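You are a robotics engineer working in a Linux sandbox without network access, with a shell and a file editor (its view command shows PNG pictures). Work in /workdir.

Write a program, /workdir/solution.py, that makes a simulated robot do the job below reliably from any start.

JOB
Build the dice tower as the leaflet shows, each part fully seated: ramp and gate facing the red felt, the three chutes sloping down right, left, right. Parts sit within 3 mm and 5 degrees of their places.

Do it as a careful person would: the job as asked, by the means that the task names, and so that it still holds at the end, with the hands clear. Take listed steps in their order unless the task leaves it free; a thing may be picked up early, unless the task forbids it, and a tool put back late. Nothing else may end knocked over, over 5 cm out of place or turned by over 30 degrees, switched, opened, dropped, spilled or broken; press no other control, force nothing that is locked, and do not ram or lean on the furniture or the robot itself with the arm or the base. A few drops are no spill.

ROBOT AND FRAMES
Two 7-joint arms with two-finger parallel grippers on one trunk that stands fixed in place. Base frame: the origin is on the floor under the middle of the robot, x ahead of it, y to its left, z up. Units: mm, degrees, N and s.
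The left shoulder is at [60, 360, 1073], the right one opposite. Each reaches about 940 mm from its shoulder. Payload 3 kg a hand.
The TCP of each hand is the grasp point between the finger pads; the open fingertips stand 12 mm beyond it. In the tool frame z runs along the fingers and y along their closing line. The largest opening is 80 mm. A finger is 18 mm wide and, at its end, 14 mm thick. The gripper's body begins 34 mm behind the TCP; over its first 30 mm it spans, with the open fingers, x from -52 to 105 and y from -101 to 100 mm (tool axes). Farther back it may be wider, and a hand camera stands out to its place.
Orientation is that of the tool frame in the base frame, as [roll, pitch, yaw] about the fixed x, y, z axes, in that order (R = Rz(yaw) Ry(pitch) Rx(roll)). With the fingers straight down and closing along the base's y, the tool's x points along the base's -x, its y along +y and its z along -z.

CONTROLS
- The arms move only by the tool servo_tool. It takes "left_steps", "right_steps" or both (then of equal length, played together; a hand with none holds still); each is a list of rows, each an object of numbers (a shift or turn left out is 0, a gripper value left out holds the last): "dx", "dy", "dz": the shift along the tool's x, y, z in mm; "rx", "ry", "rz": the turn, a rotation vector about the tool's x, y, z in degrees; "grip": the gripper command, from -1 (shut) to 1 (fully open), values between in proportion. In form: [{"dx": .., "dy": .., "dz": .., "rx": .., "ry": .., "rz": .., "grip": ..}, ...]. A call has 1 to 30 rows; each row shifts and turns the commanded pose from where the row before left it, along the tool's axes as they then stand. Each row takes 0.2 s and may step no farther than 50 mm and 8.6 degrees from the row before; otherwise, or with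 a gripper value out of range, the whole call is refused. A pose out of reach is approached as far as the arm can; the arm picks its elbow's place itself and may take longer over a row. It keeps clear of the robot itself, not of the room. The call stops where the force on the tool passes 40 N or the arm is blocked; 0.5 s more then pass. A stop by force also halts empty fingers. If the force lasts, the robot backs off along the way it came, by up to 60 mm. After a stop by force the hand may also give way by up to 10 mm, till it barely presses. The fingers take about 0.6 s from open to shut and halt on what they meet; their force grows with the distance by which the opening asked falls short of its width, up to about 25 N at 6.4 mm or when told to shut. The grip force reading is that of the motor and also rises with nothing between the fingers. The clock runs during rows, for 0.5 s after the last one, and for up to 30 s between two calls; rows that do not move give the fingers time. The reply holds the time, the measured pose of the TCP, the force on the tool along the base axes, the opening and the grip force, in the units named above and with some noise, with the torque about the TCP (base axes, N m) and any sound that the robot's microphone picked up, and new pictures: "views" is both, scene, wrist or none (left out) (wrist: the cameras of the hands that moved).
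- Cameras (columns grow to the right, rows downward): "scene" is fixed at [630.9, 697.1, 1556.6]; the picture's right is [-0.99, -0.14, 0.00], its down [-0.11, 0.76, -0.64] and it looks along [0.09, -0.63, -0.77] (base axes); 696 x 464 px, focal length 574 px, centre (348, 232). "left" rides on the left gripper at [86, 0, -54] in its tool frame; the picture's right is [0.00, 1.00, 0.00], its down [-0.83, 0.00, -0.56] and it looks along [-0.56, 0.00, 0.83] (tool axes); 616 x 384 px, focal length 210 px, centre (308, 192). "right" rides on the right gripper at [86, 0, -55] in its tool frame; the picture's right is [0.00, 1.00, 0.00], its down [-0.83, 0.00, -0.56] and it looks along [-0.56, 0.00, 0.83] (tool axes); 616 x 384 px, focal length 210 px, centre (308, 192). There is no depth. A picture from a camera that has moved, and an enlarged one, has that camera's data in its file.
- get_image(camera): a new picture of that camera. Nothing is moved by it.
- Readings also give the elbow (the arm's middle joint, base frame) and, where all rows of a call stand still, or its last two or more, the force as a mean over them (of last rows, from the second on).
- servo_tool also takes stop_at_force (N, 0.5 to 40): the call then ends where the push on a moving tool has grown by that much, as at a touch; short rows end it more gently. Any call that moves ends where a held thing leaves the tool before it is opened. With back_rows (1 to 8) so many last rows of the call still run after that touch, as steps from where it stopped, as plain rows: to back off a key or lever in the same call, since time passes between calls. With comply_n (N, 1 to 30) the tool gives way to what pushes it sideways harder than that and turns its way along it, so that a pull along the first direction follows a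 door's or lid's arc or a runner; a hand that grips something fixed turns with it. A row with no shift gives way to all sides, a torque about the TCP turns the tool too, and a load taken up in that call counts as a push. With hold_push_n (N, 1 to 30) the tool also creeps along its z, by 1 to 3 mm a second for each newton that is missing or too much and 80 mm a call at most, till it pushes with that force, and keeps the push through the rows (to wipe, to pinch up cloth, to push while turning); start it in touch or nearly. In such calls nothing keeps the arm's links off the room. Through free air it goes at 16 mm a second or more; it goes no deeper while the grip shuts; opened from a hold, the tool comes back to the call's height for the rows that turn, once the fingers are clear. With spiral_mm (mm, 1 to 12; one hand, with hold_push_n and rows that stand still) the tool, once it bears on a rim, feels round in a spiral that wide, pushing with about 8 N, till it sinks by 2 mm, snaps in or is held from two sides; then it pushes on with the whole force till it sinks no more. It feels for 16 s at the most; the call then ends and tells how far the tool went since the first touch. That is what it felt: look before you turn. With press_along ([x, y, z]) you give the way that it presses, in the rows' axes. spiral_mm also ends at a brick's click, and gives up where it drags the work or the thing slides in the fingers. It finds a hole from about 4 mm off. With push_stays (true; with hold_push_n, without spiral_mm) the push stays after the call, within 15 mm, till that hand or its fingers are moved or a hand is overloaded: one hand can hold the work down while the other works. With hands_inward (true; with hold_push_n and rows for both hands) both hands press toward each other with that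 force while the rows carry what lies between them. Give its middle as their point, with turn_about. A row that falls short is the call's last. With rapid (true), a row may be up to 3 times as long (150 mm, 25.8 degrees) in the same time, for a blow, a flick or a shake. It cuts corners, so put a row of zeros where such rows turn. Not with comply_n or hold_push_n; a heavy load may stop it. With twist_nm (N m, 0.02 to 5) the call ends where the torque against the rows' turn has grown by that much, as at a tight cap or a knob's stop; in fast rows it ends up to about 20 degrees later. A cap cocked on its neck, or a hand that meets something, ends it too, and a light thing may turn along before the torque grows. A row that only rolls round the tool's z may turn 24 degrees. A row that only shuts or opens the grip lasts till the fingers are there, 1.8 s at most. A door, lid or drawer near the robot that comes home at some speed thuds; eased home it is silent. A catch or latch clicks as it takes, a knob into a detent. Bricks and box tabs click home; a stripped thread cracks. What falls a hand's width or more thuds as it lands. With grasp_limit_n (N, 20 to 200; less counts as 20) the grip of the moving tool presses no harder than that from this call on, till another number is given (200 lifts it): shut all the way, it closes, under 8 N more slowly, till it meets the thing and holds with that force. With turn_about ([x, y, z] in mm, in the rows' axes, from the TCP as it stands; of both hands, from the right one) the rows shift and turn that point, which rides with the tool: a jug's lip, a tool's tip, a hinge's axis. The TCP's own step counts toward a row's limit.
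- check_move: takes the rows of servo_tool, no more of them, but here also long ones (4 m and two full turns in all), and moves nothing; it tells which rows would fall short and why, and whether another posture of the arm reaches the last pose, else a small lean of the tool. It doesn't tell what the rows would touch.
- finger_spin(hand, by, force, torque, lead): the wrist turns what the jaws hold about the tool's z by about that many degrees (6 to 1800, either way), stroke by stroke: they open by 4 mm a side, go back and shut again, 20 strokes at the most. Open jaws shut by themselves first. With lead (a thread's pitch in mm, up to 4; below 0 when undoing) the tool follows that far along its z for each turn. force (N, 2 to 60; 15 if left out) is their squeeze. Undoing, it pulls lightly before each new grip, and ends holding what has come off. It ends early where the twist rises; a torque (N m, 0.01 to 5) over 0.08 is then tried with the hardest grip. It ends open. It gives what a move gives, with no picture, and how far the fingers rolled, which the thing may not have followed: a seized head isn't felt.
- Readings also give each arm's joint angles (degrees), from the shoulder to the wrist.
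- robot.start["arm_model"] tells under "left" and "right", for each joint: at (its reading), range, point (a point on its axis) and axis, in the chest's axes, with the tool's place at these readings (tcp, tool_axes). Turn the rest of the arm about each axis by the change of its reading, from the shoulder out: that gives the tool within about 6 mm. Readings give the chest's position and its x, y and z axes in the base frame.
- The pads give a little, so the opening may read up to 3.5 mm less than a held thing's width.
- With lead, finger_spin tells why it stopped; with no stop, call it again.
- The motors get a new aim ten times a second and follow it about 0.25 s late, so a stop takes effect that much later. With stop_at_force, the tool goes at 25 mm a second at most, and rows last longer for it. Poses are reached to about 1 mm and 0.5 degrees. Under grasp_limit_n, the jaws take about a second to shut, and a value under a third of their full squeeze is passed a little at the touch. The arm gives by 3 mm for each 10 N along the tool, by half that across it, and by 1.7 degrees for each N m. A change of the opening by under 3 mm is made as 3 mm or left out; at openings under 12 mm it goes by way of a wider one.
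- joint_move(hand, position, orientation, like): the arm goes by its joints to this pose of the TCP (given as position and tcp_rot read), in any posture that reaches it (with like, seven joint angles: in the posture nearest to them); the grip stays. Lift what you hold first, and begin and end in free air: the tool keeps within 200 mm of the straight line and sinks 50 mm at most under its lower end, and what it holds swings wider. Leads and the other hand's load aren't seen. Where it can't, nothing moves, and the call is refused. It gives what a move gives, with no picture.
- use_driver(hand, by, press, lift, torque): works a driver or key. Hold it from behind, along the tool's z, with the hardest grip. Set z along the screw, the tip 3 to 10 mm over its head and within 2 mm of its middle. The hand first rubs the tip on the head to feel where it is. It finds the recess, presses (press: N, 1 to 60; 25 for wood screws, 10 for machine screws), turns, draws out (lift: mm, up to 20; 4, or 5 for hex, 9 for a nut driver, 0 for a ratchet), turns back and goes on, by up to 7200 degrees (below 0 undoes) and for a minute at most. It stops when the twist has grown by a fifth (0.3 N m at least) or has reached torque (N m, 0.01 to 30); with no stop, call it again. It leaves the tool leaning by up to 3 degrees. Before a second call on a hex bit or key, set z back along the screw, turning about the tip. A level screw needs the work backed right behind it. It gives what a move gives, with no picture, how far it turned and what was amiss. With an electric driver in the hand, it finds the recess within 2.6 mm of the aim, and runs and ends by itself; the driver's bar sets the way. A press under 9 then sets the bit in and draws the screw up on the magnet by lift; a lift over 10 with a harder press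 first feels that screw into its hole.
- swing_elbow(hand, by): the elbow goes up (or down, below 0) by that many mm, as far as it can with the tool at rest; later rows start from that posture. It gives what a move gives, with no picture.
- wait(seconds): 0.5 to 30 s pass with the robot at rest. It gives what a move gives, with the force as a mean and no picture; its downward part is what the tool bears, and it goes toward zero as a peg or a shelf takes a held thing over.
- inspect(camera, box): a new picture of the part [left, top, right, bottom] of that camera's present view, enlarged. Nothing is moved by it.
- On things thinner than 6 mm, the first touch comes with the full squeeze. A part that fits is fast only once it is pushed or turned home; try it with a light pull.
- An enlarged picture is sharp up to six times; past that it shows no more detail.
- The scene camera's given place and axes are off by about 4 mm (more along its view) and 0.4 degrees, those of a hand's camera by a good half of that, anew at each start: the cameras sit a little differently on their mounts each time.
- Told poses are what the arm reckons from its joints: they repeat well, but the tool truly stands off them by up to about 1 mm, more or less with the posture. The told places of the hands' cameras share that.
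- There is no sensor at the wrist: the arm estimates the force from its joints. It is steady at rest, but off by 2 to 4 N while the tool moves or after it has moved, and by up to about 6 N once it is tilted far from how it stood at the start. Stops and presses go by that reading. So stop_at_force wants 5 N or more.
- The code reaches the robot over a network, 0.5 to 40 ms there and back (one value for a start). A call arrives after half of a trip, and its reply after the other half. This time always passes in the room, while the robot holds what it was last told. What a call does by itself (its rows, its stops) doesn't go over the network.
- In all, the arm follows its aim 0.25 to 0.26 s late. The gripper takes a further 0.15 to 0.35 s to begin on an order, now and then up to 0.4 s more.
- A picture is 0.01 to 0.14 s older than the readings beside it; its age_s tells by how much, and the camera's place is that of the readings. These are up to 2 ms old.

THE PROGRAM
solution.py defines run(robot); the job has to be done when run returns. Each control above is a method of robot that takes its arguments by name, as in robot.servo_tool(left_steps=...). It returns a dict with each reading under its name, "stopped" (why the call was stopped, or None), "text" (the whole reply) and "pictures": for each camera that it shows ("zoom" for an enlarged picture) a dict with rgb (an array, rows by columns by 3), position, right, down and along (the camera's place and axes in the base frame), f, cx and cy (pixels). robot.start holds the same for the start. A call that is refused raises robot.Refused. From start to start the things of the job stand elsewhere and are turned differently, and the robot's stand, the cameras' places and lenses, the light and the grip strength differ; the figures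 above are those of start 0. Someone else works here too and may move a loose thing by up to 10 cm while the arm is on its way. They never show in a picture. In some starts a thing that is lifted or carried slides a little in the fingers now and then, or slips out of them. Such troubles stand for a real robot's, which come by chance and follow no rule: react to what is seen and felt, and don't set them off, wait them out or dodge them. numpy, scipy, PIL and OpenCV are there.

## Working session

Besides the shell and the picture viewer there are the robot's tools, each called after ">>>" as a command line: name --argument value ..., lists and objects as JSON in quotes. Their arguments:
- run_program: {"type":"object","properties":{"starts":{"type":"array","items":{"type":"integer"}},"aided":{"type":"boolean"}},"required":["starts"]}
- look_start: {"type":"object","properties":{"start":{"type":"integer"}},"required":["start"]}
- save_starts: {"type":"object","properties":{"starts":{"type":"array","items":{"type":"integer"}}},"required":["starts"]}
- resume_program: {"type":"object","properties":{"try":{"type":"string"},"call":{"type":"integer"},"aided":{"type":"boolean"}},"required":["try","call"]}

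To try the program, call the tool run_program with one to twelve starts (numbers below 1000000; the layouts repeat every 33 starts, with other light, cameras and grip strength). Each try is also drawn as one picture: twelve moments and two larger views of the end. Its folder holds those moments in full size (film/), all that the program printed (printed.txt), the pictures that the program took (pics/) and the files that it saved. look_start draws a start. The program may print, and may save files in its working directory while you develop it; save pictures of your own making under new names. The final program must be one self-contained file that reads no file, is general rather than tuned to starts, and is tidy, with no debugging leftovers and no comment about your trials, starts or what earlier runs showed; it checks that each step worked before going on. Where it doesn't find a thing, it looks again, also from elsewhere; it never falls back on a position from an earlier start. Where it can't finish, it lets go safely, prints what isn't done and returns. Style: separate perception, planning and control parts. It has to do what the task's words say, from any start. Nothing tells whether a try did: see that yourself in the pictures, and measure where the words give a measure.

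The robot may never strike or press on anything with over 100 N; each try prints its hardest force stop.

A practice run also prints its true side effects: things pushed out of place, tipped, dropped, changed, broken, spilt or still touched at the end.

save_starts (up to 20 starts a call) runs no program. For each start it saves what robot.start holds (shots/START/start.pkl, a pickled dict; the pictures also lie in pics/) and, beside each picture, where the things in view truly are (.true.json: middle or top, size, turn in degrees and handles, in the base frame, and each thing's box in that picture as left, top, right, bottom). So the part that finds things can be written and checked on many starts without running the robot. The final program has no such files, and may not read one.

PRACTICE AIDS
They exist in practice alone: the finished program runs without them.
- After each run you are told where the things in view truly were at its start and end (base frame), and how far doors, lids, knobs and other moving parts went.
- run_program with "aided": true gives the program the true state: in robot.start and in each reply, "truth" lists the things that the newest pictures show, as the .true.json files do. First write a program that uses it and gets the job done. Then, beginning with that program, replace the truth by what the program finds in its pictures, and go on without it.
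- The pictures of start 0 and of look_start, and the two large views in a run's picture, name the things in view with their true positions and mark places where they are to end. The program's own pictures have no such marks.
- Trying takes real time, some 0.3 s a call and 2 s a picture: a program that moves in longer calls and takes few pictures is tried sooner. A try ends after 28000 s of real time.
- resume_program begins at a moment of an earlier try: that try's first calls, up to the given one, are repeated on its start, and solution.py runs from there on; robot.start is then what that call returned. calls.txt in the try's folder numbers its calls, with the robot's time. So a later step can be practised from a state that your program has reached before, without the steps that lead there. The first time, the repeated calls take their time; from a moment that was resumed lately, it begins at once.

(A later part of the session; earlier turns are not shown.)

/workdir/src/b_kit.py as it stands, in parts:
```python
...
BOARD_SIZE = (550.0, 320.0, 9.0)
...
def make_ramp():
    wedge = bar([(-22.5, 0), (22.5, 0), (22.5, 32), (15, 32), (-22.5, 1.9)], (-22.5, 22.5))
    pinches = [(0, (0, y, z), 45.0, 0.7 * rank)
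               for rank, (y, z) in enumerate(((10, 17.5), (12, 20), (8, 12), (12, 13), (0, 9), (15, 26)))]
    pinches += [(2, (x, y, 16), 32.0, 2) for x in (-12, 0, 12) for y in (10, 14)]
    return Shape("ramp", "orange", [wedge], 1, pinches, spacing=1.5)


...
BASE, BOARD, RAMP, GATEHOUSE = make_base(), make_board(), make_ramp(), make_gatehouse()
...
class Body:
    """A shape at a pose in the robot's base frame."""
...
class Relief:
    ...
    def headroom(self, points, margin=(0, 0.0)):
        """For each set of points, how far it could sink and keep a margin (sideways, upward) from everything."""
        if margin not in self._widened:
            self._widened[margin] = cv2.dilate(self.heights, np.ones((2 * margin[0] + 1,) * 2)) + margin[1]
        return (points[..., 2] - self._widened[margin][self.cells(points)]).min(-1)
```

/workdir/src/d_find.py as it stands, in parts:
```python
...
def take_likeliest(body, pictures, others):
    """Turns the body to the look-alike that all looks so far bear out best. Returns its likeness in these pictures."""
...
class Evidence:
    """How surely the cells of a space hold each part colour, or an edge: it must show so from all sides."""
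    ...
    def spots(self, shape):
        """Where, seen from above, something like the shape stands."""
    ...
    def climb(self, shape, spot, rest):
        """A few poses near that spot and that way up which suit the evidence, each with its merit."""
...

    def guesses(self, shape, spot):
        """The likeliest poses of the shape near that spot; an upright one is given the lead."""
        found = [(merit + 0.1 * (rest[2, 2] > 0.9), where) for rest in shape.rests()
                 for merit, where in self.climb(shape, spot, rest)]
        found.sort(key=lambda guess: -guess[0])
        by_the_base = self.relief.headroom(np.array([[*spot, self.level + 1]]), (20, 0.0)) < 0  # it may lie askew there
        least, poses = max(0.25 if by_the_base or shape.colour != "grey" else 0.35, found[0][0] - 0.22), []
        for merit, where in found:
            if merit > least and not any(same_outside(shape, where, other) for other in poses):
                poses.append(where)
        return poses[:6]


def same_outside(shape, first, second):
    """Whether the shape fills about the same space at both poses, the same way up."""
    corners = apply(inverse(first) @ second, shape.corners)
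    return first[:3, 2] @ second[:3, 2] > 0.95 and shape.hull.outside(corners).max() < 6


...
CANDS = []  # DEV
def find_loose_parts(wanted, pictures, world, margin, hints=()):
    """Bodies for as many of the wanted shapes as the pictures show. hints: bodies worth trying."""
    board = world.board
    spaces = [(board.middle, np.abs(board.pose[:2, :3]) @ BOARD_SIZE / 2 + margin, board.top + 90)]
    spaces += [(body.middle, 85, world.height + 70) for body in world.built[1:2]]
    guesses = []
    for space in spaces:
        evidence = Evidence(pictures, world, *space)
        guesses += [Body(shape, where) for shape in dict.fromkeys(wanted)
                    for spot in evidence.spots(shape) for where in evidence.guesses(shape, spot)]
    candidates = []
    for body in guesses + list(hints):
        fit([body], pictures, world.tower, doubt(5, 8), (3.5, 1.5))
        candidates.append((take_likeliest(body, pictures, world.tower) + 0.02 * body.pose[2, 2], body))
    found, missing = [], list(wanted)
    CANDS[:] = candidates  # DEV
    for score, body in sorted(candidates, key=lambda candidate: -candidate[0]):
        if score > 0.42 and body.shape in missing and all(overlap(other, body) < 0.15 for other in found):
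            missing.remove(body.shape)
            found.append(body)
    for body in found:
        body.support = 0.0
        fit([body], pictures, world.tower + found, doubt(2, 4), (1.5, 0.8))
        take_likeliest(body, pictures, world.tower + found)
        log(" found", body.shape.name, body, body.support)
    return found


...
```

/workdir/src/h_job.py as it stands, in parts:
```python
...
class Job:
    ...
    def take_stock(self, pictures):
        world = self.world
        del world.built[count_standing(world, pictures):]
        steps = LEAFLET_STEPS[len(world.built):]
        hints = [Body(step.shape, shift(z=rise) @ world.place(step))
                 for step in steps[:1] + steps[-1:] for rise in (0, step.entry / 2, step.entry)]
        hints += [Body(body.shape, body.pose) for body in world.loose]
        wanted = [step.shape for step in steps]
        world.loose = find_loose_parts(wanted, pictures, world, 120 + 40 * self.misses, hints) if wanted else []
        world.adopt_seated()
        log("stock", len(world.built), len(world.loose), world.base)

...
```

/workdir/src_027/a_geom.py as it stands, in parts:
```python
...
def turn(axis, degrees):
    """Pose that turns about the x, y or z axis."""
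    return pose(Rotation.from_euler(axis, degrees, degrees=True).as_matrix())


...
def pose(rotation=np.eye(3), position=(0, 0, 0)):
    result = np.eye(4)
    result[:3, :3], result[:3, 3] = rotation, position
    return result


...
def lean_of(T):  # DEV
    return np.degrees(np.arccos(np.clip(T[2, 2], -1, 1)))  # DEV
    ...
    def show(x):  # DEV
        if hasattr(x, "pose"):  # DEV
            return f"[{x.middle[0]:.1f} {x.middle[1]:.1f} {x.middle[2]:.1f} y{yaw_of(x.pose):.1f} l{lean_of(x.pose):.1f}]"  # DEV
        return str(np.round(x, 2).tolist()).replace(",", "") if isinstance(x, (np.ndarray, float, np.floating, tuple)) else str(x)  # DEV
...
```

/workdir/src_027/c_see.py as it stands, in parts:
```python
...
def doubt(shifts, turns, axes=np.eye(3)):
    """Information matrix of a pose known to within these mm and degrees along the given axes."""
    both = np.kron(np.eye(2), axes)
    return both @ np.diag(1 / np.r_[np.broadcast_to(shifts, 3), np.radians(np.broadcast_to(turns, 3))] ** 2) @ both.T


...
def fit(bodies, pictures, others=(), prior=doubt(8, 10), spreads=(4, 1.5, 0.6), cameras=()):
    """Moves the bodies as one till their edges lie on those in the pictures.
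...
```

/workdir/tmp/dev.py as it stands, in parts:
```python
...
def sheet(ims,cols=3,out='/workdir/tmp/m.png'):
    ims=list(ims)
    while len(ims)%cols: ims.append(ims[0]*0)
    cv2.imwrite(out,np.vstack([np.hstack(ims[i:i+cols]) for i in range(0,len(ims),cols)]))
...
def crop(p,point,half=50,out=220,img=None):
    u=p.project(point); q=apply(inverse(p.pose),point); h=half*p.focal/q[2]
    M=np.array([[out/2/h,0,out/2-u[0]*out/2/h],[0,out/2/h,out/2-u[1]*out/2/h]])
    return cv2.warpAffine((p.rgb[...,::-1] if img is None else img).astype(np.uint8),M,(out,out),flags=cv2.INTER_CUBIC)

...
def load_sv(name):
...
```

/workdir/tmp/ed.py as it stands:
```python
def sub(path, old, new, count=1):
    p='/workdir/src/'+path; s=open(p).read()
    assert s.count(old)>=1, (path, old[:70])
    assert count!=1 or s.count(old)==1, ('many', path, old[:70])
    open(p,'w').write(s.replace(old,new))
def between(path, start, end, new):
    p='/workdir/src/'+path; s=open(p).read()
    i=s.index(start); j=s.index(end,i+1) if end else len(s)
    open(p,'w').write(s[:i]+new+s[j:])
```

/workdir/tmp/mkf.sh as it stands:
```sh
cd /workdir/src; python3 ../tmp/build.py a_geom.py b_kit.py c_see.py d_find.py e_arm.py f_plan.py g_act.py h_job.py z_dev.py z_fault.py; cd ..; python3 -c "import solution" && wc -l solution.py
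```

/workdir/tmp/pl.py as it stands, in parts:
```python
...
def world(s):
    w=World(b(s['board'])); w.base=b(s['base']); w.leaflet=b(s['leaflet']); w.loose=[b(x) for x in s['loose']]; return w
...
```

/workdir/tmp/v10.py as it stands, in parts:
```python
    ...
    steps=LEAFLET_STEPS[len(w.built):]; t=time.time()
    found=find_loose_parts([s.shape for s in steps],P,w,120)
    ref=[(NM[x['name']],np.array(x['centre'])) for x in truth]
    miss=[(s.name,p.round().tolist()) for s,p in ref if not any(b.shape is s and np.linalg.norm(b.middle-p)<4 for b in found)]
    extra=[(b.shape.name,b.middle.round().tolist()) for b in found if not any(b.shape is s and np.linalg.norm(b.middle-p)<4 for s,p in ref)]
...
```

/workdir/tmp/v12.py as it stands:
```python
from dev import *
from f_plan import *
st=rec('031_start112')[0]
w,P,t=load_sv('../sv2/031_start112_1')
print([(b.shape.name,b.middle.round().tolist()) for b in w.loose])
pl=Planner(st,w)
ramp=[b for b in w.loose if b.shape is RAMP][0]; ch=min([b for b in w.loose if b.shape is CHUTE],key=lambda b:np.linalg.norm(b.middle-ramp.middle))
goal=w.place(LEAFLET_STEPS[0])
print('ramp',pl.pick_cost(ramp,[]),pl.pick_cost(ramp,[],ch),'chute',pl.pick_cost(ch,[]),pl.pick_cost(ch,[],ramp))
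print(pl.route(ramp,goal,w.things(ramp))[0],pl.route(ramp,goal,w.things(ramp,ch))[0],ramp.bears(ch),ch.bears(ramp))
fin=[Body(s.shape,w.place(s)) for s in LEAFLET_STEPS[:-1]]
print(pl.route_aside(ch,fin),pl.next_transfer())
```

```bash
cd /workdir/tmp; sed -i "s/miss=\[(s.name,p.round().tolist()) for s,p in ref if not any(b.shape is s and np.linalg.norm(b.middle-p)<4 for b in found)\]/miss=[(NM[x['name']].name,x['centre'],x['tilt'],[round(lean_of(b.pose)) for b in found if np.linalg.norm(b.middle-x['centre'])<25]) for x in truth if not any(b.shape is NM[x['name']] and np.linalg.norm(b.middle-x['centre'])<4 and (abs(lean_of(b.pose)-x['tilt'])<7) for b in found)]/" v10.py
L="031_start119_1 031_start119_2 031_start119_3 031_start119_5 031_start122_7 031_start122_8 031_start122_9 030_start117_3 030_start117_4 031_start129_2"
(OMP_NUM_THREADS=1 python v10.py 0 $L > o0.txt 2>&1 &  OMP_NUM_THREADS=1 python v10.py 1 $L > o1.txt 2>&1; wait); sort o0.txt o1.txt | sed 's/ T .* F / /'
cat > e2.py <<'EOF'
from ed import *
between('d_find.py', '    def guesses(self', 'def same_outside', '''    def guesses(self, shape, spot, effort):
        """The likeliest poses of the shape near that spot; an upright one is given the lead."""
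        by_the_base = self.relief.headroom(np.array([[*spot, self.level + 1]]), (30, 0.0)) < 0  # it may lean on that
        rests = shape.rests() + [turn(axis, lean) for axis in "xy" for lean in (-45, 45) if by_the_base or effort]
        found = [(merit + 0.1 * (rest[2, 2] > 0.9), where) for rest in rests
                 for merit, where in self.climb(shape, spot, rest)]
        found.sort(key=lambda guess: -guess[0])
        least, poses = max(0.25 if by_the_base or effort or shape.colour != "grey" else 0.35, found[0][0] - 0.22), []
        for merit, where in found:
            if merit > least and not any(same_outside(shape, where, other) for other in poses):
                poses.append(where)
        return poses[:6]


''')
sub('d_find.py', '''def find_loose_parts(wanted, pictures, world, margin, hints=()):
    """Bodies for as many of the wanted shapes as the pictures show. hints: bodies worth trying."""
    board = world.board
''', '''def find_loose_parts(wanted, pictures, world, effort, hints=()):
    """Bodies for as many of the wanted shapes as the pictures show.

    effort: from 0 up, how much wider and keener than usual the search is. hints: bodies worth trying.
    """
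    board, margin = world.board, 120 + 40 * effort
''')
sub('d_find.py', 'evidence.guesses(shape, spot)]', 'evidence.guesses(shape, spot, effort)]')
sub('h_job.py', 'world, 120 + 40 * self.misses, hints)', 'world, self.misses, hints)')
sub('b_kit.py', '''    pinches += [(2, (x, y, 16), 32.0, 2) for x in (-12, 0, 12) for y in (10, 14)]
''', '''    pinches += [(0, (0, 15, 32), 45.0, 14)] + [(2, (x, y, 16), 32.0, 2) for x in (-12, 0, 12) for y in (10, 14)]
''')
EOF
python e2.py; sed -i 's/P,w,120)/P,w,int(os.environ.get("EFF",0)))/' v10.py v6.py v7.py
(OMP_NUM_THREADS=1 python v10.py 0 $L > o0.txt 2>&1 &  OMP_NUM_THREADS=1 python v10.py 1 $L > o1.txt 2>&1; wait); echo; sort o0.txt o1.txt | sed 's/ T .* F / /'; python v12.py
```

```text
start117_3 17s 4 (0.14, 0.47) MISS ('chute', [706.0, 126.0, 778.0], 49, [128]) 
start117_4 21s 3 (0.14, 0.47)  
start119_1 27s 27 (0.28, 0.54)  
start119_2 22s 26 (0.23, 0.65) MISS ('gatehouse', [712.0, 134.0, 789.0], 52, [92]) EXTRA ('gatehouse', [711.0, 134.0, 779.0])
start119_3 20s 21 (0.23, 0.66) MISS ('gatehouse', [712.0, 134.0, 789.0], 52, [2]) EXTRA ('gatehouse', [711.0, 135.0, 778.0])
start119_5 22s 26 (0.22, 0.63) MISS ('gatehouse', [712.0, 134.0, 789.0], 52, [89]) EXTRA ('gatehouse', [711.0, 133.0, 779.0])
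start122_7 14s 0 T F MISS ('chute', [710.0, 111.0, 779.0], 55, [117]) EXTRA ('chute', [710.0, 106.0, 779.0])
start122_8 14s 0 T F MISS ('chute', [710.0, 111.0, 779.0], 55, [36]) EXTRA ('chute', [711.0, 114.0, 785.0])
start122_9 14s 0 T F MISS ('chute', [710.0, 111.0, 779.0], 55, [119]) 
start129_2 14s 0 T F  

start117_3 18s 4 (0.14, 0.47)  
start117_4 23s 4 (0.14, 0.47)  
start119_1 29s 27 (0.28, 0.54)  
start119_2 21s 26 (0.23, 0.65) MISS ('gatehouse', [712.0, 134.0, 789.0], 52, [92]) EXTRA ('gatehouse', [711.0, 134.0, 779.0])
start119_3 21s 21 (0.23, 0.66) MISS ('gatehouse', [712.0, 134.0, 789.0], 52, [2]) EXTRA ('gatehouse', [711.0, 135.0, 778.0])
start119_5 22s 26 (0.22, 0.63) MISS ('gatehouse', [712.0, 134.0, 789.0], 52, [89]) EXTRA ('gatehouse', [711.0, 133.0, 779.0])
start122_7 14s 0 T F  
start122_8 14s 0 T F  
start122_9 14s 0 T F  
start129_2 13s 0 T F  
[('fence', [702.0, 312.0, 763.0]), ('ramp', [636.0, 143.0, 765.0]), ('chute', [667.0, -179.0, 762.0]), ('crown', [698.0, -23.0, 762.0]), ('chute', [604.0, -47.0, 762.0]), ('gatehouse', [764.0, -169.0, 777.0]), ('storey', [806.0, 172.0, 766.0]), ('chute', [691.0, 160.0, 762.0]), ('storey', [825.0, 274.0, 766.0])]
ramp 7.507330630116215 7.507330630116215 chute 0.1830494954440156 0.1830494954440156
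22.27851104736328 22.27851104736328 False False
<f_plan.Transfer object at 0x7fc38ba78250> (<b_kit.Body object at 0x7fc38e59a780>, <f_plan.Transfer object at 0x7fc38ba78f50>)
```

```bash
cd /workdir/tmp; cat > v11.py <<'EOF'
from dev import *
from f_plan import *
w,P,t=load_sv('../sv2/031_start119_2'); c=np.array([712,134,789.])
ev=Evidence(P,w,w.board.middle,np.abs(w.board.pose[:2,:3])@BOARD_SIZE/2+120,w.board.top+90)
sp=ev.spots(GATEHOUSE); sp=sp[np.linalg.norm(sp-c[:2],axis=1)<40]; print(sp)
def sc(p):
    b=Body(GATEHOUSE,p); e=fit([b],P,w.tower,doubt(5,8),(3.5,1.5)); s=take_likeliest(b,P,w.tower); return round(e,2),round(float(s),2),round(lean_of(b.pose))
for r in GATEHOUSE.rests()+[turn(a,l) for a in 'xy' for l in (-45,45)]:
    print(round(lean_of(r)),[(round(float(m),2),round(lean_of(p)),*sc(p)) for m,p in ev.climb(GATEHOUSE,sp[0],r)[:3]])
print([(round(lean_of(p)),*sc(p)) for p in ev.guesses(GATEHOUSE,sp[0],0)])
EOF
python v11.py
```

```text
[[709.16354794 138.42779448]]
90 [(0.42, 90, 0.24, 0.52, 91), (0.41, 91, 0.21, 0.5, 89), (0.39, 90, 0.21, 0.49, 89)]
90 [(0.44, 90, 0.21, 0.49, 90), (0.44, 90, 0.22, 0.5, 92), (0.43, 90, 0.24, 0.52, 90)]
0 [(0.4, 0, 0.2, 0.48, 2), (0.4, 0, 0.2, 0.47, 0), (0.39, 0, 0.2, 0.47, 2)]
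180 [(0.42, 180, 0.22, 0.48, 178), (0.42, 180, 0.21, 0.49, 176), (0.41, 179, 0.2, 0.48, 178)]
90 [(0.46, 90, 0.26, 0.52, 91), (0.46, 90, 0.24, 0.5, 92), (0.44, 90, 0.21, 0.49, 86)]
90 [(0.42, 90, 0.24, 0.52, 90), (0.4, 90, 0.19, 0.48, 89), (0.38, 90, 0.2, 0.49, 90)]
45 [(0.48, 49, 0.63, 0.75, 51), (0.48, 49, 0.63, 0.75, 51), (0.48, 49, 0.63, 0.75, 51)]
45 [(0.5, 47, 0.57, 0.75, 51), (0.48, 53, 0.57, 0.75, 51), (0.45, 47, 0.57, 0.75, 51)]
45 [(0.41, 51, 0.54, 0.75, 51), (0.4, 52, 0.54, 0.75, 52), (0.36, 54, 0.54, 0.75, 51)]
45 [(0.43, 48, 0.55, 0.75, 51), (0.42, 46, 0.55, 0.75, 51), (0.27, 37, 0.32, 0.52, 38)]
[(0, 0.2, 0.48, 2), (90, 0.26, 0.52, 91), (5, 0.22, 0.48, 0), (90, 0.21, 0.49, 86), (180, 0.22, 0.48, 178), (179, 0.2, 0.48, 178)]
```

```bash
cd /workdir/tmp; cat > e2.py <<'EOF'
from ed import *
between('d_find.py', '    def guesses(self', '        found.sort(', '''    def guesses(self, shape, spot, effort):
        """The likeliest poses of the shape near that spot, at rest or leaning; an upright one is given the lead."""
        rests = shape.rests() + [turn(axis, lean) for axis in "xy" for lean in (-45, 45)]
        found = [(merit + 0.1 * (rest[2, 2] > 0.9), where) for rest in rests
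                 for merit, where in self.climb(shape, spot, rest)]
''')
sub('d_find.py', '''        least, poses = max(0.25 if by_the_base or effort or shape.colour != "grey" else 0.35, found[0][0] - 0.22), []
''', '''        by_the_base = self.relief.headroom(np.array([[*spot, self.level + 1]]), (25, 0.0)) < 0  # it shows less there
        least, poses = max(0.25 if by_the_base or effort or shape.colour != "grey" else 0.35, found[0][0] - 0.22), []
''')
EOF
python e2.py; (OMP_NUM_THREADS=1 python v10.py 0 > o0.txt 2>&1 &  OMP_NUM_THREADS=1 python v10.py 1 > o1.txt 2>&1; wait); cat o0.txt o1.txt | wc -l;  sort o0.txt o1.txt | grep -E "MISS|EXTRA|rror" | sed 's/ T .* F / /'
```

```text
Still running in the background as job /tmp/bash_jobs.1000/5e157f6bf108 (pid 18027).
```

```bash
cat /tmp/bash_jobs.1000/5e157f6bf108/stdout; cd /workdir/tmp; (OMP_NUM_THREADS=1 python v6.py 0 _0 > o0.txt 2>&1 &  OMP_NUM_THREADS=1 python v6.py 1 _0 > o1.txt 2>&1; wait); cat o0.txt o1.txt | wc -l; grep -E "MISS|EXTRA|Error" o0.txt o1.txt; cut -d' ' -f2 o0.txt | tr '\n' ' '
```

```text
64
start112_4 32s 22 (0.18, 0.42) MISS ('ramp', [635.0, 143.0, 765.0], 0, [7]) EXTRA ('ramp', [643.0, 146.0, 764.0])
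start117_6 25s 4 MISS ('chute', [706.0, 126.0, 778.0], 49, [40]) 
start119_2 17s 0 MISS ('storey', [697.0, 72.0, 772.0], 0, []) 
start119_3 23s 0 MISS ('storey', [697.0, 72.0, 772.0], 0, []) 
start119_4 24s 0 MISS ('chute', [678.0, 72.0, 798.0], 9, [58]) ('storey', [697.0, 72.0, 772.0], 0, [58]) EXTRA ('chute', [679.0, 66.0, 787.0])
start119_5 26s 2 MISS ('storey', [697.0, 72.0, 772.0], 0, []) 
start119_6 24s 0 MISS ('storey', [697.0, 72.0, 772.0], 0, []) 
start128_1 13s 5 MISS ('storey', [913.0, 161.0, 759.0], 178, []) 
start128_2 15s 2 MISS ('storey', [913.0, 161.0, 759.0], 178, []) 
start128_3 21s 2 MISS ('storey', [913.0, 161.0, 759.0], 178, [0]) EXTRA ('storey', [917.0, 160.0, 757.0])
start128_4 18s 4 (0.17, 0.46) MISS ('storey', [913.0, 161.0, 759.0], 178, []) 
start128_5 19s 5 (0.09, 0.49) MISS ('storey', [913.0, 161.0, 759.0], 178, []) 
start128_6 20s 8 (0.21, 0.58) MISS ('storey', [913.0, 161.0, 759.0], 178, [0]) 
start129_4 7s 0 T F MISS ('fence', [645.0, 140.0, 758.0], 90, [76]) 
37
23s 25s 27s 28s 23s 21s 20s 22s 23s 23s 24s 28s 27s 25s 24s 26s 22s 23s 24s 
```

```bash
cd /workdir/tmp; cat > e2.py <<'EOF'
from ed import *
sub('d_find.py', 'fit([body], pictures, world.tower + found, doubt(2, 4), (1.5, 0.8))', 'fit([body], pictures, world.tower + found, doubt(4, 8), (4.5, 3, 1.5, 0.8))')
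EOF
python e2.py; L="031_start112 030_start117_3 030_start117_5 030_start117_6 030_start117_7 031_start129 031_start122_7 031_start119_2 030_start150 030_start112_1"
(OMP_NUM_THREADS=1 python v10.py 0 $L > o0.txt 2>&1 &  OMP_NUM_THREADS=1 python v10.py 1 $L > o1.txt 2>&1; wait); cat o0.txt o1.txt | wc -l;  sort o0.txt o1.txt | grep -E "MISS|EXTRA|rror" | sed 's/ T .* F / /'
```

```text
23
start112_4 35s 22 (0.18, 0.42) MISS ('ramp', [635.0, 143.0, 765.0], 0, [3]) EXTRA ('ramp', [642.0, 147.0, 766.0])
```

```bash
cd /workdir/tmp; (OMP_NUM_THREADS=1 python v6.py 0 _0 > o0.txt 2>&1 &  OMP_NUM_THREADS=1 python v6.py 1 _0 > o1.txt 2>&1; wait); cat o0.txt o1.txt | wc -l; grep -E "MISS|EXTRA|Error" o0.txt o1.txt; bash mkf.sh
```

```text
37
2143 solution.py
```

>>> run_program --starts '[132,133,134,135,136,138,139,140,141,142,144,145]' --aided true

```text
start 132: the program ran to its end; ended at 902 s after 499 calls; force stops 0; side effects: none; picture: runs/032_start132/film.png
truly, at the start (base frame, mm): dice tower base middle [746.0, 129.0, 760.0], turned -91.0 degrees; dice ramp middle [678.0, 234.0, 765.0], turned -105.0 degrees; gatehouse middle [759.0, -72.0, 777.0], turned -2.0 degrees; dice chute middle [752.0, 239.0, 761.0], turned -96.0 degrees; tower storey middle [850.0, 236.0, 767.0], turned -84.0 degrees; dice chute middle [713.0, -173.0, 757.0], turned -11.0 degrees; tower storey middle [617.0, 143.0, 767.0], turned -83.0 degrees; dice chute middle [622.0, -63.0, 761.0], turned 48.0 degrees; tower crown middle [806.0, -155.0, 761.0], turned -113.0 degrees; dice fence middle [699.0, 385.0, 763.0], turned -11.0 degrees; dice tower work board middle [749.0, 129.0, 744.0], turned -91.0 degrees
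truly, at the end (base frame, mm): dice tower base middle [746.0, 129.0, 760.0], turned -91.0 degrees; dice ramp middle [762.0, 182.0, 776.0], turned -114.0 degrees; gatehouse middle [759.0, -72.0, 777.0], turned -2.0 degrees; dice chute middle [752.0, 239.0, 761.0], turned -96.0 degrees; tower storey middle [850.0, 236.0, 767.0], turned -84.0 degrees; dice chute middle [713.0, -173.0, 757.0], turned -11.0 degrees; tower storey middle [617.0, 143.0, 767.0], turned -83.0 degrees; dice chute middle [622.0, -63.0, 761.0], turned 48.0 degrees; tower crown middle [806.0, -155.0, 761.0], turned -113.0 degrees; dice fence middle [699.0, 385.0, 763.0], turned -11.0 degrees
Looking again: injected drop
Looking again: the ramp is not where it should be
Looking again: the ramp is not where it should be
Looking again: the ramp is not where it should be
Looking again: no ramp in sight and in reach
Looking again: the ramp is not where it should be
Looking again: the ramp is not where it should be
Looking again: no ramp in sight and in reach
Looking again: no ramp in sight and in reach
Looking again: no ramp in sight and in reach
Looking again: no ramp in sight and in reach
Not done: ramp, gatehouse, first chute, first storey, second chute, second storey, third chute, crown, fence

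start 133: the program ran to its end; ended at 1302 s after 727 calls; force stops 0; side effects: none; picture: runs/032_start133/film.png
truly, at the start (base frame, mm): dice tower base middle [829.0, 159.0, 760.0], turned -92.0 degrees; dice ramp middle [711.0, 367.0, 765.0], turned 159.0 degrees; gatehouse middle [767.0, -45.0, 777.0], turned 106.0 degrees; dice chute middle [812.0, 265.0, 761.0], turned 94.0 degrees; tower storey middle [693.0, 153.0, 767.0], turned -43.0 degrees; dice chute middle [869.0, -58.0, 761.0], turned 121.0 degrees; tower storey middle [797.0, 452.0, 764.0], turned -21.0 degrees; dice chute middle [681.0, 46.0, 761.0], turned -55.0 degrees; tower crown middle [777.0, 63.0, 762.0], turned -9.0 degrees; dice fence middle [670.0, 245.0, 763.0], turned -176.0 degrees
truly, at the end (base frame, mm): dice tower base middle [830.0, 159.0, 760.0], turned -92.0 degrees; dice ramp middle [877.0, 158.0, 770.0], turned -92.0 degrees; gatehouse middle [877.0, 158.0, 782.0], turned -92.0 degrees; dice chute middle [877.0, 158.0, 865.0], turned 88.0 degrees; tower storey middle [877.0, 158.0, 889.0], turned 178.0 degrees; dice chute middle [876.0, 158.0, 913.0], turned -92.0 degrees; tower storey middle [877.0, 158.0, 841.0], turned -92.0 degrees; dice chute middle [877.0, 158.0, 817.0], turned -92.0 degrees; tower crown middle [876.0, 158.0, 932.0], turned -2.0 degrees; dice fence middle [757.0, 162.0, 768.0], turned -92.0 degrees
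Looking again: a part slipped out of the fingers
Looking again: injected drop
Looking again: injected drop
Looking again: a part slipped out of the fingers
Looking again: a part slipped out of the fingers
Looking again: a part slipped out of the fingers
Looking again: a part slipped out of the fingers

start 134: the program ran to its end; ended at 714 s after 431 calls; force stops 0; side effects: none; picture: runs/032_start134/film.png
truly, at the start (base frame, mm): dice tower base middle [729.0, 79.0, 760.0], turned -85.0 degrees; dice ramp middle [586.0, 144.0, 765.0], turned -168.0 degrees; gatehouse middle [781.0, -230.0, 773.0], turned 42.0 degrees; dice chute middle [665.0, 181.0, 761.0], turned 18.0 degrees; tower storey middle [819.0, 198.0, 767.0], turned -78.0 degrees; dice chute middle [826.0, -126.0, 761.0], turned -153.0 degrees; tower storey middle [762.0, 288.0, 767.0], turned -90.0 degrees; dice chute middle [608.0, -92.0, 761.0], turned 166.0 degrees; tower crown middle [735.0, -43.0, 762.0], turned 87.0 degrees; dice fence middle [839.0, 303.0, 763.0], turned -96.0 degrees; dice tower work board middle [732.0, 79.0, 744.0], turned -85.0 degrees
truly, at the end (base frame, mm): dice tower base middle [731.0, 79.0, 760.0], turned -85.0 degrees; dice ramp middle [778.0, 83.0, 770.0], turned -85.0 degrees; gatehouse middle [778.0, 83.0, 782.0], turned -84.0 degrees; dice chute middle [778.0, 83.0, 817.0], turned -84.0 degrees; tower storey middle [778.0, 83.0, 841.0], turned 5.0 degrees; dice chute middle [778.0, 83.0, 913.0], turned -85.0 degrees; tower storey middle [778.0, 83.0, 889.0], turned 5.0 degrees; dice chute middle [778.0, 83.0, 865.0], turned 95.0 degrees; tower crown middle [779.0, 83.0, 932.0], turned -85.0 degrees; dice fence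 middle [658.0, 72.0, 768.0], turned 95.0 degrees
Looking again: injected drop
Looking again: injected drop
Looking again: injected drop

start 135: the program ran to its end; ended at 1250 s after 701 calls; force stops 0; side effects: none; picture: runs/032_start135/film.png
truly, at the start (base frame, mm): dice tower base middle [715.0, 72.0, 760.0], turned -89.0 degrees; dice ramp middle [574.0, 225.0, 765.0], turned -117.0 degrees; gatehouse middle [818.0, -41.0, 777.0], turned -95.0 degrees; dice chute middle [686.0, 244.0, 761.0], turned -162.0 degrees; tower storey middle [813.0, 184.0, 767.0], turned -82.0 degrees; dice chute middle [728.0, -172.0, 761.0], turned 8.0 degrees; tower storey middle [841.0, 281.0, 767.0], turned -115.0 degrees; dice chute middle [565.0, -11.0, 761.0], turned -144.0 degrees; tower crown middle [716.0, -75.0, 762.0], turned 112.0 degrees; dice fence middle [684.0, 304.0, 763.0], turned 179.0 degrees; dice tower work board middle [717.0, 72.0, 744.0], turned -89.0 degrees
truly, at the end (base frame, mm): dice tower base middle [715.0, 72.0, 760.0], turned -89.0 degrees; dice ramp middle [762.0, 73.0, 770.0], turned -89.0 degrees; gatehouse middle [762.0, 73.0, 782.0], turned -89.0 degrees; dice chute middle [762.0, 72.0, 817.0], turned -89.0 degrees; tower storey middle [762.0, 73.0, 841.0], turned -179.0 degrees; dice chute middle [762.0, 72.0, 865.0], turned 91.0 degrees; tower storey middle [762.0, 72.0, 889.0], turned -179.0 degrees; dice chute middle [762.0, 72.0, 913.0], turned -89.0 degrees; tower crown middle [762.0, 72.0, 932.0], turned 91.0 degrees; dice fence middle [642.0, 70.0, 768.0], turned 91.0 degrees
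Looking again: the chute is not where it should be
Looking again: injected drop
Looking again: the chute is not where it should be
Looking again: the chute is not where it should be
Looking again: injected drop
Looking again: the chute is not where it should be
Looking again: injected drop

start 136: the program ran to its end; ended at 500 s after 272 calls; force stops 0; side effects: none; picture: runs/032_start136/film.png
truly, at the start (base frame, mm): dice tower base middle [717.0, 56.0, 760.0], turned -91.0 degrees; dice ramp middle [632.0, 190.0, 765.0], turned -74.0 degrees; gatehouse middle [798.0, -166.0, 777.0], turned -72.0 degrees; dice chute middle [712.0, 232.0, 761.0], turned 172.0 degrees; tower storey middle [846.0, 275.0, 767.0], turned -8.0 degrees; dice chute middle [667.0, -126.0, 761.0], turned 73.0 degrees; tower storey middle [685.0, 322.0, 767.0], turned 113.0 degrees; dice chute middle [583.0, -38.0, 761.0], turned 15.0 degrees; tower crown middle [694.0, -48.0, 762.0], turned 93.0 degrees; dice fence middle [573.0, 79.0, 763.0], turned 133.0 degrees; dice tower work board middle [719.0, 56.0, 744.0], turned -91.0 degrees
truly, at the end (base frame, mm): dice tower base middle [717.0, 56.0, 760.0], turned -91.0 degrees; dice ramp middle [696.0, 151.0, 752.0], turned 132.0 degrees; gatehouse middle [798.0, -166.0, 777.0], turned -72.0 degrees; dice chute middle [712.0, 232.0, 761.0], turned 172.0 degrees; tower storey middle [846.0, 275.0, 767.0], turned -8.0 degrees; dice chute middle [667.0, -126.0, 761.0], turned 73.0 degrees; tower storey middle [685.0, 322.0, 767.0], turned 113.0 degrees; dice chute middle [583.0, -38.0, 761.0], turned 15.0 degrees; tower crown middle [694.0, -48.0, 762.0], turned 93.0 degrees; dice fence middle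 [573.0, 79.0, 763.0], turned 133.0 degrees
Looking again: injected drop
Looking again: no ramp in sight and in reach
Looking again: no ramp in sight and in reach
Looking again: no ramp in sight and in reach
Looking again: no ramp in sight and in reach
Looking again: no ramp in sight and in reach
Not done: ramp, gatehouse, first chute, first storey, second chute, second storey, third chute, crown, fence

start 138: the program ran to its end; ended at 994 s after 547 calls; force stops 0; side effects: none; picture: runs/032_start138/film.png
truly, at the start (base frame, mm): dice tower base middle [708.0, 75.0, 760.0], turned -90.0 degrees; dice ramp middle [589.0, 283.0, 765.0], turned 137.0 degrees; gatehouse middle [809.0, -40.0, 777.0], turned -96.0 degrees; dice chute middle [670.0, 200.0, 761.0], turned -50.0 degrees; tower storey middle [674.0, 364.0, 764.0], turned -73.0 degrees; dice chute middle [703.0, -102.0, 761.0], turned -118.0 degrees; tower storey middle [791.0, 304.0, 767.0], turned 59.0 degrees; dice chute middle [613.0, -41.0, 761.0], turned 6.0 degrees; tower crown middle [826.0, -158.0, 762.0], turned -30.0 degrees; dice fence middle [562.0, 121.0, 763.0], turned -142.0 degrees; dice tower work board middle [711.0, 75.0, 744.0], turned -90.0 degrees
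truly, at the end (base frame, mm): dice tower base middle [709.0, 75.0, 760.0], turned -90.0 degrees; dice ramp middle [756.0, 75.0, 770.0], turned -90.0 degrees; gatehouse middle [757.0, 75.0, 782.0], turned -90.0 degrees; dice chute middle [757.0, 74.0, 817.0], turned -90.0 degrees; tower storey middle [756.0, 74.0, 889.0], turned 91.0 degrees; dice chute middle [756.0, 74.0, 865.0], turned 91.0 degrees; tower storey middle [757.0, 74.0, 841.0], turned 91.0 degrees; dice chute middle [756.0, 74.0, 913.0], turned -89.0 degrees; tower crown middle [756.0, 74.0, 932.0], turned 1.0 degrees; dice fence middle [636.0, 74.0, 768.0], turned 90.0 degrees
Looking again: injected drop
Looking again: injected drop
Looking again: a part slipped out of the fingers
Looking again: injected drop
Looking again: a part slipped out of the fingers

start 139: the program ran to its end; ended at 947 s after 546 calls; force stops 0; side effects: none; picture: runs/032_start139/film.png
truly, at the start (base frame, mm): dice tower base middle [715.0, 61.0, 760.0], turned -86.0 degrees; dice ramp middle [551.0, 195.0, 765.0], turned -168.0 degrees; gatehouse middle [824.0, -46.0, 777.0], turned -92.0 degrees; dice chute middle [709.0, 170.0, 761.0], turned -91.0 degrees; tower storey middle [807.0, 178.0, 767.0], turned -79.0 degrees; dice chute middle [715.0, -186.0, 761.0], turned 22.0 degrees; tower storey middle [629.0, 171.0, 767.0], turned -8.0 degrees; dice chute middle [624.0, -127.0, 761.0], turned -37.0 degrees; tower crown middle [726.0, -54.0, 762.0], turned -81.0 degrees; dice fence middle [592.0, 326.0, 763.0], turned 52.0 degrees; dice tower work board middle [717.0, 61.0, 744.0], turned -86.0 degrees
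truly, at the end (base frame, mm): dice tower base middle [715.0, 61.0, 760.0], turned -86.0 degrees; dice ramp middle [763.0, 64.0, 770.0], turned -86.0 degrees; gatehouse middle [762.0, 64.0, 782.0], turned -86.0 degrees; dice chute middle [762.0, 65.0, 817.0], turned -86.0 degrees; tower storey middle [762.0, 65.0, 841.0], turned -86.0 degrees; dice chute middle [761.0, 65.0, 913.0], turned -86.0 degrees; tower storey middle [762.0, 65.0, 889.0], turned -176.0 degrees; dice chute middle [762.0, 65.0, 865.0], turned 94.0 degrees; tower crown middle [761.0, 65.0, 932.0], turned -175.0 degrees; dice fence middle [642.0, 55.0, 768.0], turned 94.0 degrees
Looking again: the storey has been moved
Looking again: injected drop
Looking again: the third chute or the place for it doesn't show as expected
Looking again: a part slipped out of the fingers
Looking again: injected drop

start 140: the program ran to its end; ended at 910 s after 489 calls; force stops 0; side effects: none; picture: runs/032_start140/film.png
truly, at the start (base frame, mm): dice tower base middle [711.0, 82.0, 760.0], turned -93.0 degrees; dice ramp middle [575.0, 212.0, 765.0], turned 18.0 degrees; gatehouse middle [805.0, -39.0, 777.0], turned -99.0 degrees; dice chute middle [703.0, 206.0, 761.0], turned 112.0 degrees; tower storey middle [759.0, 325.0, 767.0], turned 80.0 degrees; dice chute middle [725.0, -132.0, 761.0], turned -129.0 degrees; tower storey middle [615.0, 372.0, 765.0], turned 88.0 degrees; dice chute middle [568.0, -92.0, 761.0], turned 50.0 degrees; tower crown middle [707.0, -33.0, 762.0], turned -88.0 degrees; dice fence middle [814.0, 327.0, 763.0], turned 79.0 degrees; dice tower work board middle [713.0, 81.0, 744.0], turned -93.0 degrees
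truly, at the end (base frame, mm): dice tower base middle [711.0, 81.0, 760.0], turned -93.0 degrees; dice ramp middle [758.0, 78.0, 770.0], turned -93.0 degrees; gatehouse middle [758.0, 78.0, 782.0], turned -93.0 degrees; dice chute middle [758.0, 78.0, 865.0], turned 87.0 degrees; tower storey middle [758.0, 78.0, 841.0], turned -3.0 degrees; dice chute middle [799.0, -1.0, 761.0], turned 26.0 degrees; tower storey middle [758.0, 78.0, 889.0], turned 177.0 degrees; dice chute middle [758.0, 78.0, 817.0], turned -93.0 degrees; tower crown middle [707.0, -33.0, 762.0], turned -88.0 degrees; dice fence middle [814.0, 327.0, 763.0], turned 79.0 degrees
Looking again: injected drop
Looking again: the ramp has been moved
Looking again: injected drop
Looking again: no third chute in sight and in reach
Looking again: no third chute in sight and in reach
Looking again: no third chute in sight and in reach
Looking again: no third chute in sight and in reach
Looking again: no third chute in sight and in reach
Not done: third chute, crown, fence

start 141: the program ran to its end; ended at 860 s after 478 calls; force stops 0; side effects: none; picture: runs/032_start141/film.png
truly, at the start (base frame, mm): dice tower base middle [710.0, 94.0, 760.0], turned -89.0 degrees; dice ramp middle [621.0, 234.0, 765.0], turned 178.0 degrees; gatehouse middle [846.0, -119.0, 777.0], turned 118.0 degrees; dice chute middle [711.0, 204.0, 761.0], turned -94.0 degrees; tower storey middle [809.0, 205.0, 767.0], turned -82.0 degrees; dice chute middle [745.0, -179.0, 761.0], turned 27.0 degrees; tower storey middle [766.0, 320.0, 767.0], turned 20.0 degrees; dice chute middle [549.0, -52.0, 760.0], turned 21.0 degrees; tower crown middle [690.0, -3.0, 762.0], turned 2.0 degrees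; dice fence middle [560.0, 232.0, 763.0], turned -76.0 degrees; dice tower work board middle [712.0, 94.0, 744.0], turned -89.0 degrees
truly, at the end (base frame, mm): dice tower base middle [710.0, 93.0, 760.0], turned -89.0 degrees; dice ramp middle [757.0, 94.0, 770.0], turned -89.0 degrees; gatehouse middle [758.0, 94.0, 782.0], turned -90.0 degrees; dice chute middle [758.0, 94.0, 817.0], turned -90.0 degrees; tower storey middle [758.0, 94.0, 841.0], turned 0.0 degrees; dice chute middle [836.0, 38.0, 761.0], turned 107.0 degrees; tower storey middle [758.0, 93.0, 889.0], turned -180.0 degrees; dice chute middle [758.0, 94.0, 865.0], turned 90.0 degrees; tower crown middle [690.0, -3.0, 762.0], turned 2.0 degrees; dice fence middle [560.0, 232.0, 763.0], turned -76.0 degrees
Looking again: injected drop
Looking again: injected drop
Looking again: no third chute in sight and in reach
Looking again: no third chute in sight and in reach
Looking again: no third chute in sight and in reach
Looking again: no third chute in sight and in reach
Looking again: no third chute in sight and in reach
Not done: third chute, crown, fence

start 142: the program ran to its end; ended at 926 s after 532 calls; force stops 0; side effects: none; picture: runs/032_start142/film.png
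truly, at the start (base frame, mm): dice tower base middle [701.0, 59.0, 760.0], turned -88.0 degrees; dice ramp middle [552.0, 193.0, 765.0], turned 172.0 degrees; gatehouse middle [713.0, -37.0, 777.0], turned -141.0 degrees; dice chute middle [699.0, 169.0, 761.0], turned -93.0 degrees; tower storey middle [797.0, 173.0, 767.0], turned -81.0 degrees; dice chute middle [695.0, -194.0, 761.0], turned 106.0 degrees; tower storey middle [661.0, 254.0, 767.0], turned -139.0 degrees; dice chute middle [573.0, -142.0, 761.0], turned -113.0 degrees; tower crown middle [835.0, -144.0, 762.0], turned 164.0 degrees; dice fence middle [544.0, 274.0, 763.0], turned -67.0 degrees; dice tower work board middle [704.0, 59.0, 744.0], turned -88.0 degrees
truly, at the end (base frame, mm): dice tower base middle [701.0, 59.0, 760.0], turned -88.0 degrees; dice ramp middle [748.0, 61.0, 770.0], turned -88.0 degrees; gatehouse middle [748.0, 61.0, 782.0], turned -88.0 degrees; dice chute middle [748.0, 60.0, 913.0], turned -88.0 degrees; tower storey middle [748.0, 60.0, 841.0], turned 2.0 degrees; dice chute middle [748.0, 60.0, 865.0], turned 92.0 degrees; tower storey middle [748.0, 60.0, 889.0], turned -88.0 degrees; dice chute middle [748.0, 60.0, 817.0], turned -88.0 degrees; tower crown middle [748.0, 60.0, 932.0], turned 92.0 degrees; dice fence middle [627.0, 56.0, 768.0], turned 93.0 degrees
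Looking again: a part slipped out of the fingers
Looking again: a part slipped out of the fingers
Looking again: injected drop
Looking again: the storey has been moved
Looking again: a part slipped out of the fingers
Looking again: a part slipped out of the fingers

start 144: the program ran to its end; ended at 704 s after 422 calls; force stops 0; side effects: none; picture: runs/032_start144/film.png
truly, at the start (base frame, mm): dice tower base middle [719.0, 66.0, 760.0], turned -86.0 degrees; dice ramp middle [584.0, 200.0, 765.0], turned 169.0 degrees; gatehouse middle [879.0, -122.0, 777.0], turned 93.0 degrees; dice chute middle [696.0, 154.0, 761.0], turned 3.0 degrees; tower storey middle [732.0, 289.0, 767.0], turned 103.0 degrees; dice chute middle [748.0, -161.0, 761.0], turned -48.0 degrees; tower storey middle [829.0, 303.0, 767.0], turned 26.0 degrees; dice chute middle [648.0, -125.0, 761.0], turned -14.0 degrees; tower crown middle [729.0, -48.0, 762.0], turned -81.0 degrees; dice fence middle [575.0, 323.0, 763.0], turned -73.0 degrees; dice tower work board middle [722.0, 67.0, 744.0], turned -86.0 degrees
truly, at the end (base frame, mm): dice tower base middle [719.0, 66.0, 760.0], turned -86.0 degrees; dice ramp middle [766.0, 69.0, 770.0], turned -86.0 degrees; gatehouse middle [766.0, 69.0, 782.0], turned -86.0 degrees; dice chute middle [766.0, 69.0, 817.0], turned -86.0 degrees; tower storey middle [766.0, 69.0, 889.0], turned 94.0 degrees; dice chute middle [766.0, 69.0, 913.0], turned -86.0 degrees; tower storey middle [766.0, 69.0, 841.0], turned 4.0 degrees; dice chute middle [766.0, 69.0, 865.0], turned 94.0 degrees; tower crown middle [766.0, 69.0, 932.0], turned -176.0 degrees; dice fence middle [647.0, 62.0, 768.0], turned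 -87.0 degrees
Looking again: injected drop
Looking again: injected drop
Looking again: injected drop

start 145: the program ran to its end; ended at 929 s after 522 calls; force stops 0; side effects: none; picture: runs/032_start145/film.png
truly, at the start (base frame, mm): dice tower base middle [702.0, 66.0, 760.0], turned -92.0 degrees; dice ramp middle [570.0, 185.0, 765.0], turned -101.0 degrees; gatehouse middle [765.0, -169.0, 777.0], turned 19.0 degrees; dice chute middle [690.0, 161.0, 761.0], turned -94.0 degrees; tower storey middle [806.0, 173.0, 767.0], turned -85.0 degrees; dice chute middle [667.0, -179.0, 761.0], turned 144.0 degrees; tower storey middle [825.0, 275.0, 767.0], turned -10.0 degrees; dice chute middle [604.0, -46.0, 761.0], turned 4.0 degrees; tower crown middle [698.0, -22.0, 762.0], turned 6.0 degrees; dice fence middle [701.0, 313.0, 763.0], turned -61.0 degrees; dice tower work board middle [705.0, 66.0, 744.0], turned -92.0 degrees
truly, at the end (base frame, mm): dice tower base middle [702.0, 66.0, 760.0], turned -91.0 degrees; dice ramp middle [749.0, 65.0, 770.0], turned -91.0 degrees; gatehouse middle [750.0, 65.0, 782.0], turned -92.0 degrees; dice chute middle [749.0, 65.0, 817.0], turned -92.0 degrees; tower storey middle [749.0, 65.0, 841.0], turned -2.0 degrees; dice chute middle [750.0, 65.0, 913.0], turned -92.0 degrees; tower storey middle [749.0, 65.0, 889.0], turned -92.0 degrees; dice chute middle [749.0, 65.0, 865.0], turned 88.0 degrees; tower crown middle [750.0, 65.0, 932.0], turned -2.0 degrees; dice fence middle [629.0, 68.0, 768.0], turned -91.0 degrees
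Looking again: injected drop
Looking again: a part slipped out of the fingers
Looking again: injected drop
Looking again: injected drop
Looking again: a part slipped out of the fingers
```

```bash
cd /workdir/runs; grep -v "^    #" 032_start135/log.txt | grep -B12 "TROUBLE the chute is not" | grep -E "CHUTE|  part|TROUBLE|found chute|missing" | cut -c1-150; echo; grep -v "^    #" 032_start132/log.txt | grep -E "DROP|TROUBLE|found ramp|RAMP|  part" | cut -c1-140 | head -30; cd ../tmp; python mksv3.py 032_start132 032_start135 032_start136 032_start140 032_start141 | cut -c1-140 | awk '$2<5'
```

```text
  part 0.25 [0.75 0.22 2.8 -3.47 0.62 3.68]
TROUBLE the chute is not where it should be
 found chute [727.9 -172.7 762.2 y7.9 l0.7] [0.72 0.64 0.58 0.63]
 found chute [682.9 17.2 774.4 y91.7 l34.5] [0.65 0.58 0.53 0.58]
SECOND CHUTE chute [682.9 17.2 774.4 y91.7 l34.5] left final [0.61 0.0 16.45] lean 25 10 yaw -88 -89
  part 0.37 [-1.77 -0.57 0.03 2.32 -1.73 -1.57]
TROUBLE the chute is not where it should be
 found chute [728.1 -172.6 761.9 y8.0 l0.8] [0.72 0.64 0.58 0.64]
 found chute [683.5 17.0 773.9 y91.5 l34.4] [0.65 0.58 0.53 0.57]
SECOND CHUTE chute [683.5 17.0 773.9 y91.5 l34.4] left final [1.2 0.0 19.29] lean 14 20 yaw -88 -89
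  part 0.41 [0.23 -0.25 0.53 1.76 -1.09 -0.79]
TROUBLE the chute is not where it should be
  part 0.51 [0.91 -0.75 1.73 2.32 -0.76 0.43]
  part 0.09 [0.93 1.4 -0.8 -0.94 0.22 0.37]
TROUBLE the chute is not where it should be

 found ramp [677.4 233.9 764.7 y-105.2 l0.3] [0.86 0.55 0.47 0.56]
RAMP ramp [677.4 233.9 764.7 y-105.2 l0.3] left final [0.0 10.0 21.0] lean 0 0 yaw -15 -1
  part 0.89 [-0.03 0.18 0.57 -0.3 -0.82 0.16]
DROP ramp 0.73 [758. 160. 850.]
TROUBLE injected drop
 found ramp [766.3 206.1 764.0 y-178.8 l17.7] [0.45 0.37 0.34 0.41]
RAMP ramp [766.3 206.1 764.0 y-178.8 l17.7] left aside [0.0 15.61 29.45] lean 13 10 yaw -90 -90
  part 0.04 [-0.42 -0.36 0.43 0.06 -0.48 -0.28]
TROUBLE the ramp is not where it should be
 found ramp [765.0 185.1 764.4 y-9.7 l3.1] [0.47 0.43 0.43 0.45]
RAMP ramp [765.0 185.1 764.4 y-9.7 l3.1] left final [0.0 10.0 21.0] lean 3 0 yaw -100 179
  part 0.09 [0.86 -0.38 -0.08 0.31 0.9 0.01]
TROUBLE the ramp is not where it should be
 found ramp [765.2 185.5 764.2 y-9.4 l3.1] [0.46 0.43 0.42 0.44]
RAMP ramp [765.2 185.5 764.2 y-9.4 l3.1] left final [0.0 10.0 21.0] lean 3 0 yaw 81 -1
  part 0.25 [-0.32 -0.87 -0.72 0.19 -2.26 1.93]
TROUBLE the ramp is not where it should be
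 found ramp [762.2 181.3 769.9 y-96.4 l83.7] [0.48 0.45 0.43 0.46]
TROUBLE no ramp in sight and in reach
 found ramp [760.6 186.5 778.0 y-176.8 l13.6] [0.52 0.49 0.44 0.46]
RAMP ramp [760.6 186.5 778.0 y-176.8 l13.6] left final [0.0 11.39 23.45] lean 23 10 yaw 93 179
  part 0.05 [-0.15 -0.05 0.1 0.29 -0.46 -0.05]
TROUBLE the ramp is not where it should be
 found ramp [759.1 180.9 777.7 y-176.8 l24.4] [0.54 0.5 0.47 0.46]
RAMP ramp [759.1 180.9 777.7 y-176.8 l24.4] left final [0.0 13.8 35.29] lean 39 20 yaw 89 179
  part 0.31 [-0.01 -0.34 -0.22 -0.84 -1.48 0.86]
TROUBLE the ramp is not where it should be
 found ramp [757.1 180.4 776.3 y-178.4 l30.9] [0.52 0.5 0.48 0.44]
TROUBLE no ramp in sight and in reach
 found ramp [759.1 180.2 778.0 y-177.0 l27.1] [0.53 0.47 0.45 0.43]
032_start132 1 7 0 [('e ramp', [762.0, 182.0, 776.0], 45)]
032_start132 2 7 0 [('e ramp', [762.0, 182.0, 776.0], 45)]
032_start132 3 7 0 [('e ramp', [762.0, 182.0, 776.0], 45)]
032_start132 4 7 0 [('e ramp', [762.0, 182.0, 776.0], 45)]
032_start135 1 7 2 [(' chute', [763.0, 81.0, 820.0], 7)]
032_start135 2 7 4 [(' chute', [682.0, 19.0, 773.0], 144)]
032_start135 3 7 4 [(' chute', [682.0, 19.0, 773.0], 144)]
032_start135 4 7 4 [(' chute', [682.0, 19.0, 773.0], 144)]
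032_start136 1 7 0 []
032_start136 2 13 0 []
032_start136 3 13 0 []
032_start136 4 13 0 []
032_start140 1 7 0 []
032_start140 2 7 0 []
032_start140 3 7 6 []
032_start140 4 13 6 []
032_start141 1 7 0 [('e ramp', [738.0, 112.0, 780.0], 20)]
032_start141 2 7 6 []
032_start141 3 13 6 []
032_start141 4 13 6 []
```

```bash
cd /workdir/tmp; grep -v "^    #" ../runs/032_start135/log.txt | grep -E "CHUTE|DROP|TROUBLE|  seat|  placed|stock|rubs" | cut -c1-140 | head -24; python - <<'EOF'
from dev import *
ims=[]
for n,pt,h in (('032_start132_1',(762,182,776),80),('032_start136_1',(696,151,755),80),('032_start140_3',(799,-1,761),100),('032_start141_2',(836,38,761),100),('032_start135_2',(682,19,773),70)):
    w,P,t=load_sv('../sv2/'+n)
    ims+=[crop(p,np.array(pt,float),h,200) for p in P]
sheet(ims,7)
EOF
```

```text
stock 0 9 [715.3 72.4 762.0 y-89.1 l0.1]
  seat [0 0] [-0.12 -0.02 1.24] 0.04 0.17
  placed 1.0 [-0.22 0.12 0.6] 0.14 0.04
  seat [0 0] [0.06 0.37 0.45] 0.24 0.08
  placed 1.0 [0.08 0.51 0.13] 0.2 0.06
FIRST CHUTE chute [687.0 245.3 763.3 y-162.5 l0.2] left final [0.0 0.0 16.5] lean 0 0 yaw -73 1
  seat [0 0] [0.38 -0.01 0.04] 0.02 0.13
TROUBLE the chute is not where it should be
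stock 2 7 [715.4 72.3 761.9 y-89.2 l0.1]
FIRST CHUTE chute [762.8 81.6 821.2 y-87.8 l7.7] left final [0.0 0.0 16.5] lean 8 0 yaw -178 -179
  seat [0 0] [-0.13 0.35 0.3] -0.17 0.29
  placed 1.0 [0.07 0.51 0.76] -0.27 0.21
  seat [0 0] [-0.21 -0.31 -0.26] -0.14 0.41
  placed 1.0 [-0.09 0.55 -0.13] -0.07 0.32
SECOND CHUTE chute [564.3 -10.6 762.1 y-144.1 l0.5] left final [0.0 0.0 16.5] lean 0 0 yaw -54 -179
DROP second chute 0.80 [720.  55. 907.]
TROUBLE injected drop
stock 4 5 [715.2 72.1 762.2 y-89.1 l0.2]
SECOND CHUTE chute [682.9 17.2 774.4 y91.7 l34.5] left final [0.61 0.0 16.45] lean 25 10 yaw -88 -89
TROUBLE the chute is not where it should be
stock 4 5 [715.4 72.3 761.9 y-89.2 l0.2]
SECOND CHUTE chute [683.5 17.0 773.9 y91.5 l34.4] left final [1.2 0.0 19.29] lean 14 20 yaw -88 -89
TROUBLE the chute is not where it should be
stock 4 5 [715.4 72.2 761.8 y-89.1 l0.2]
```

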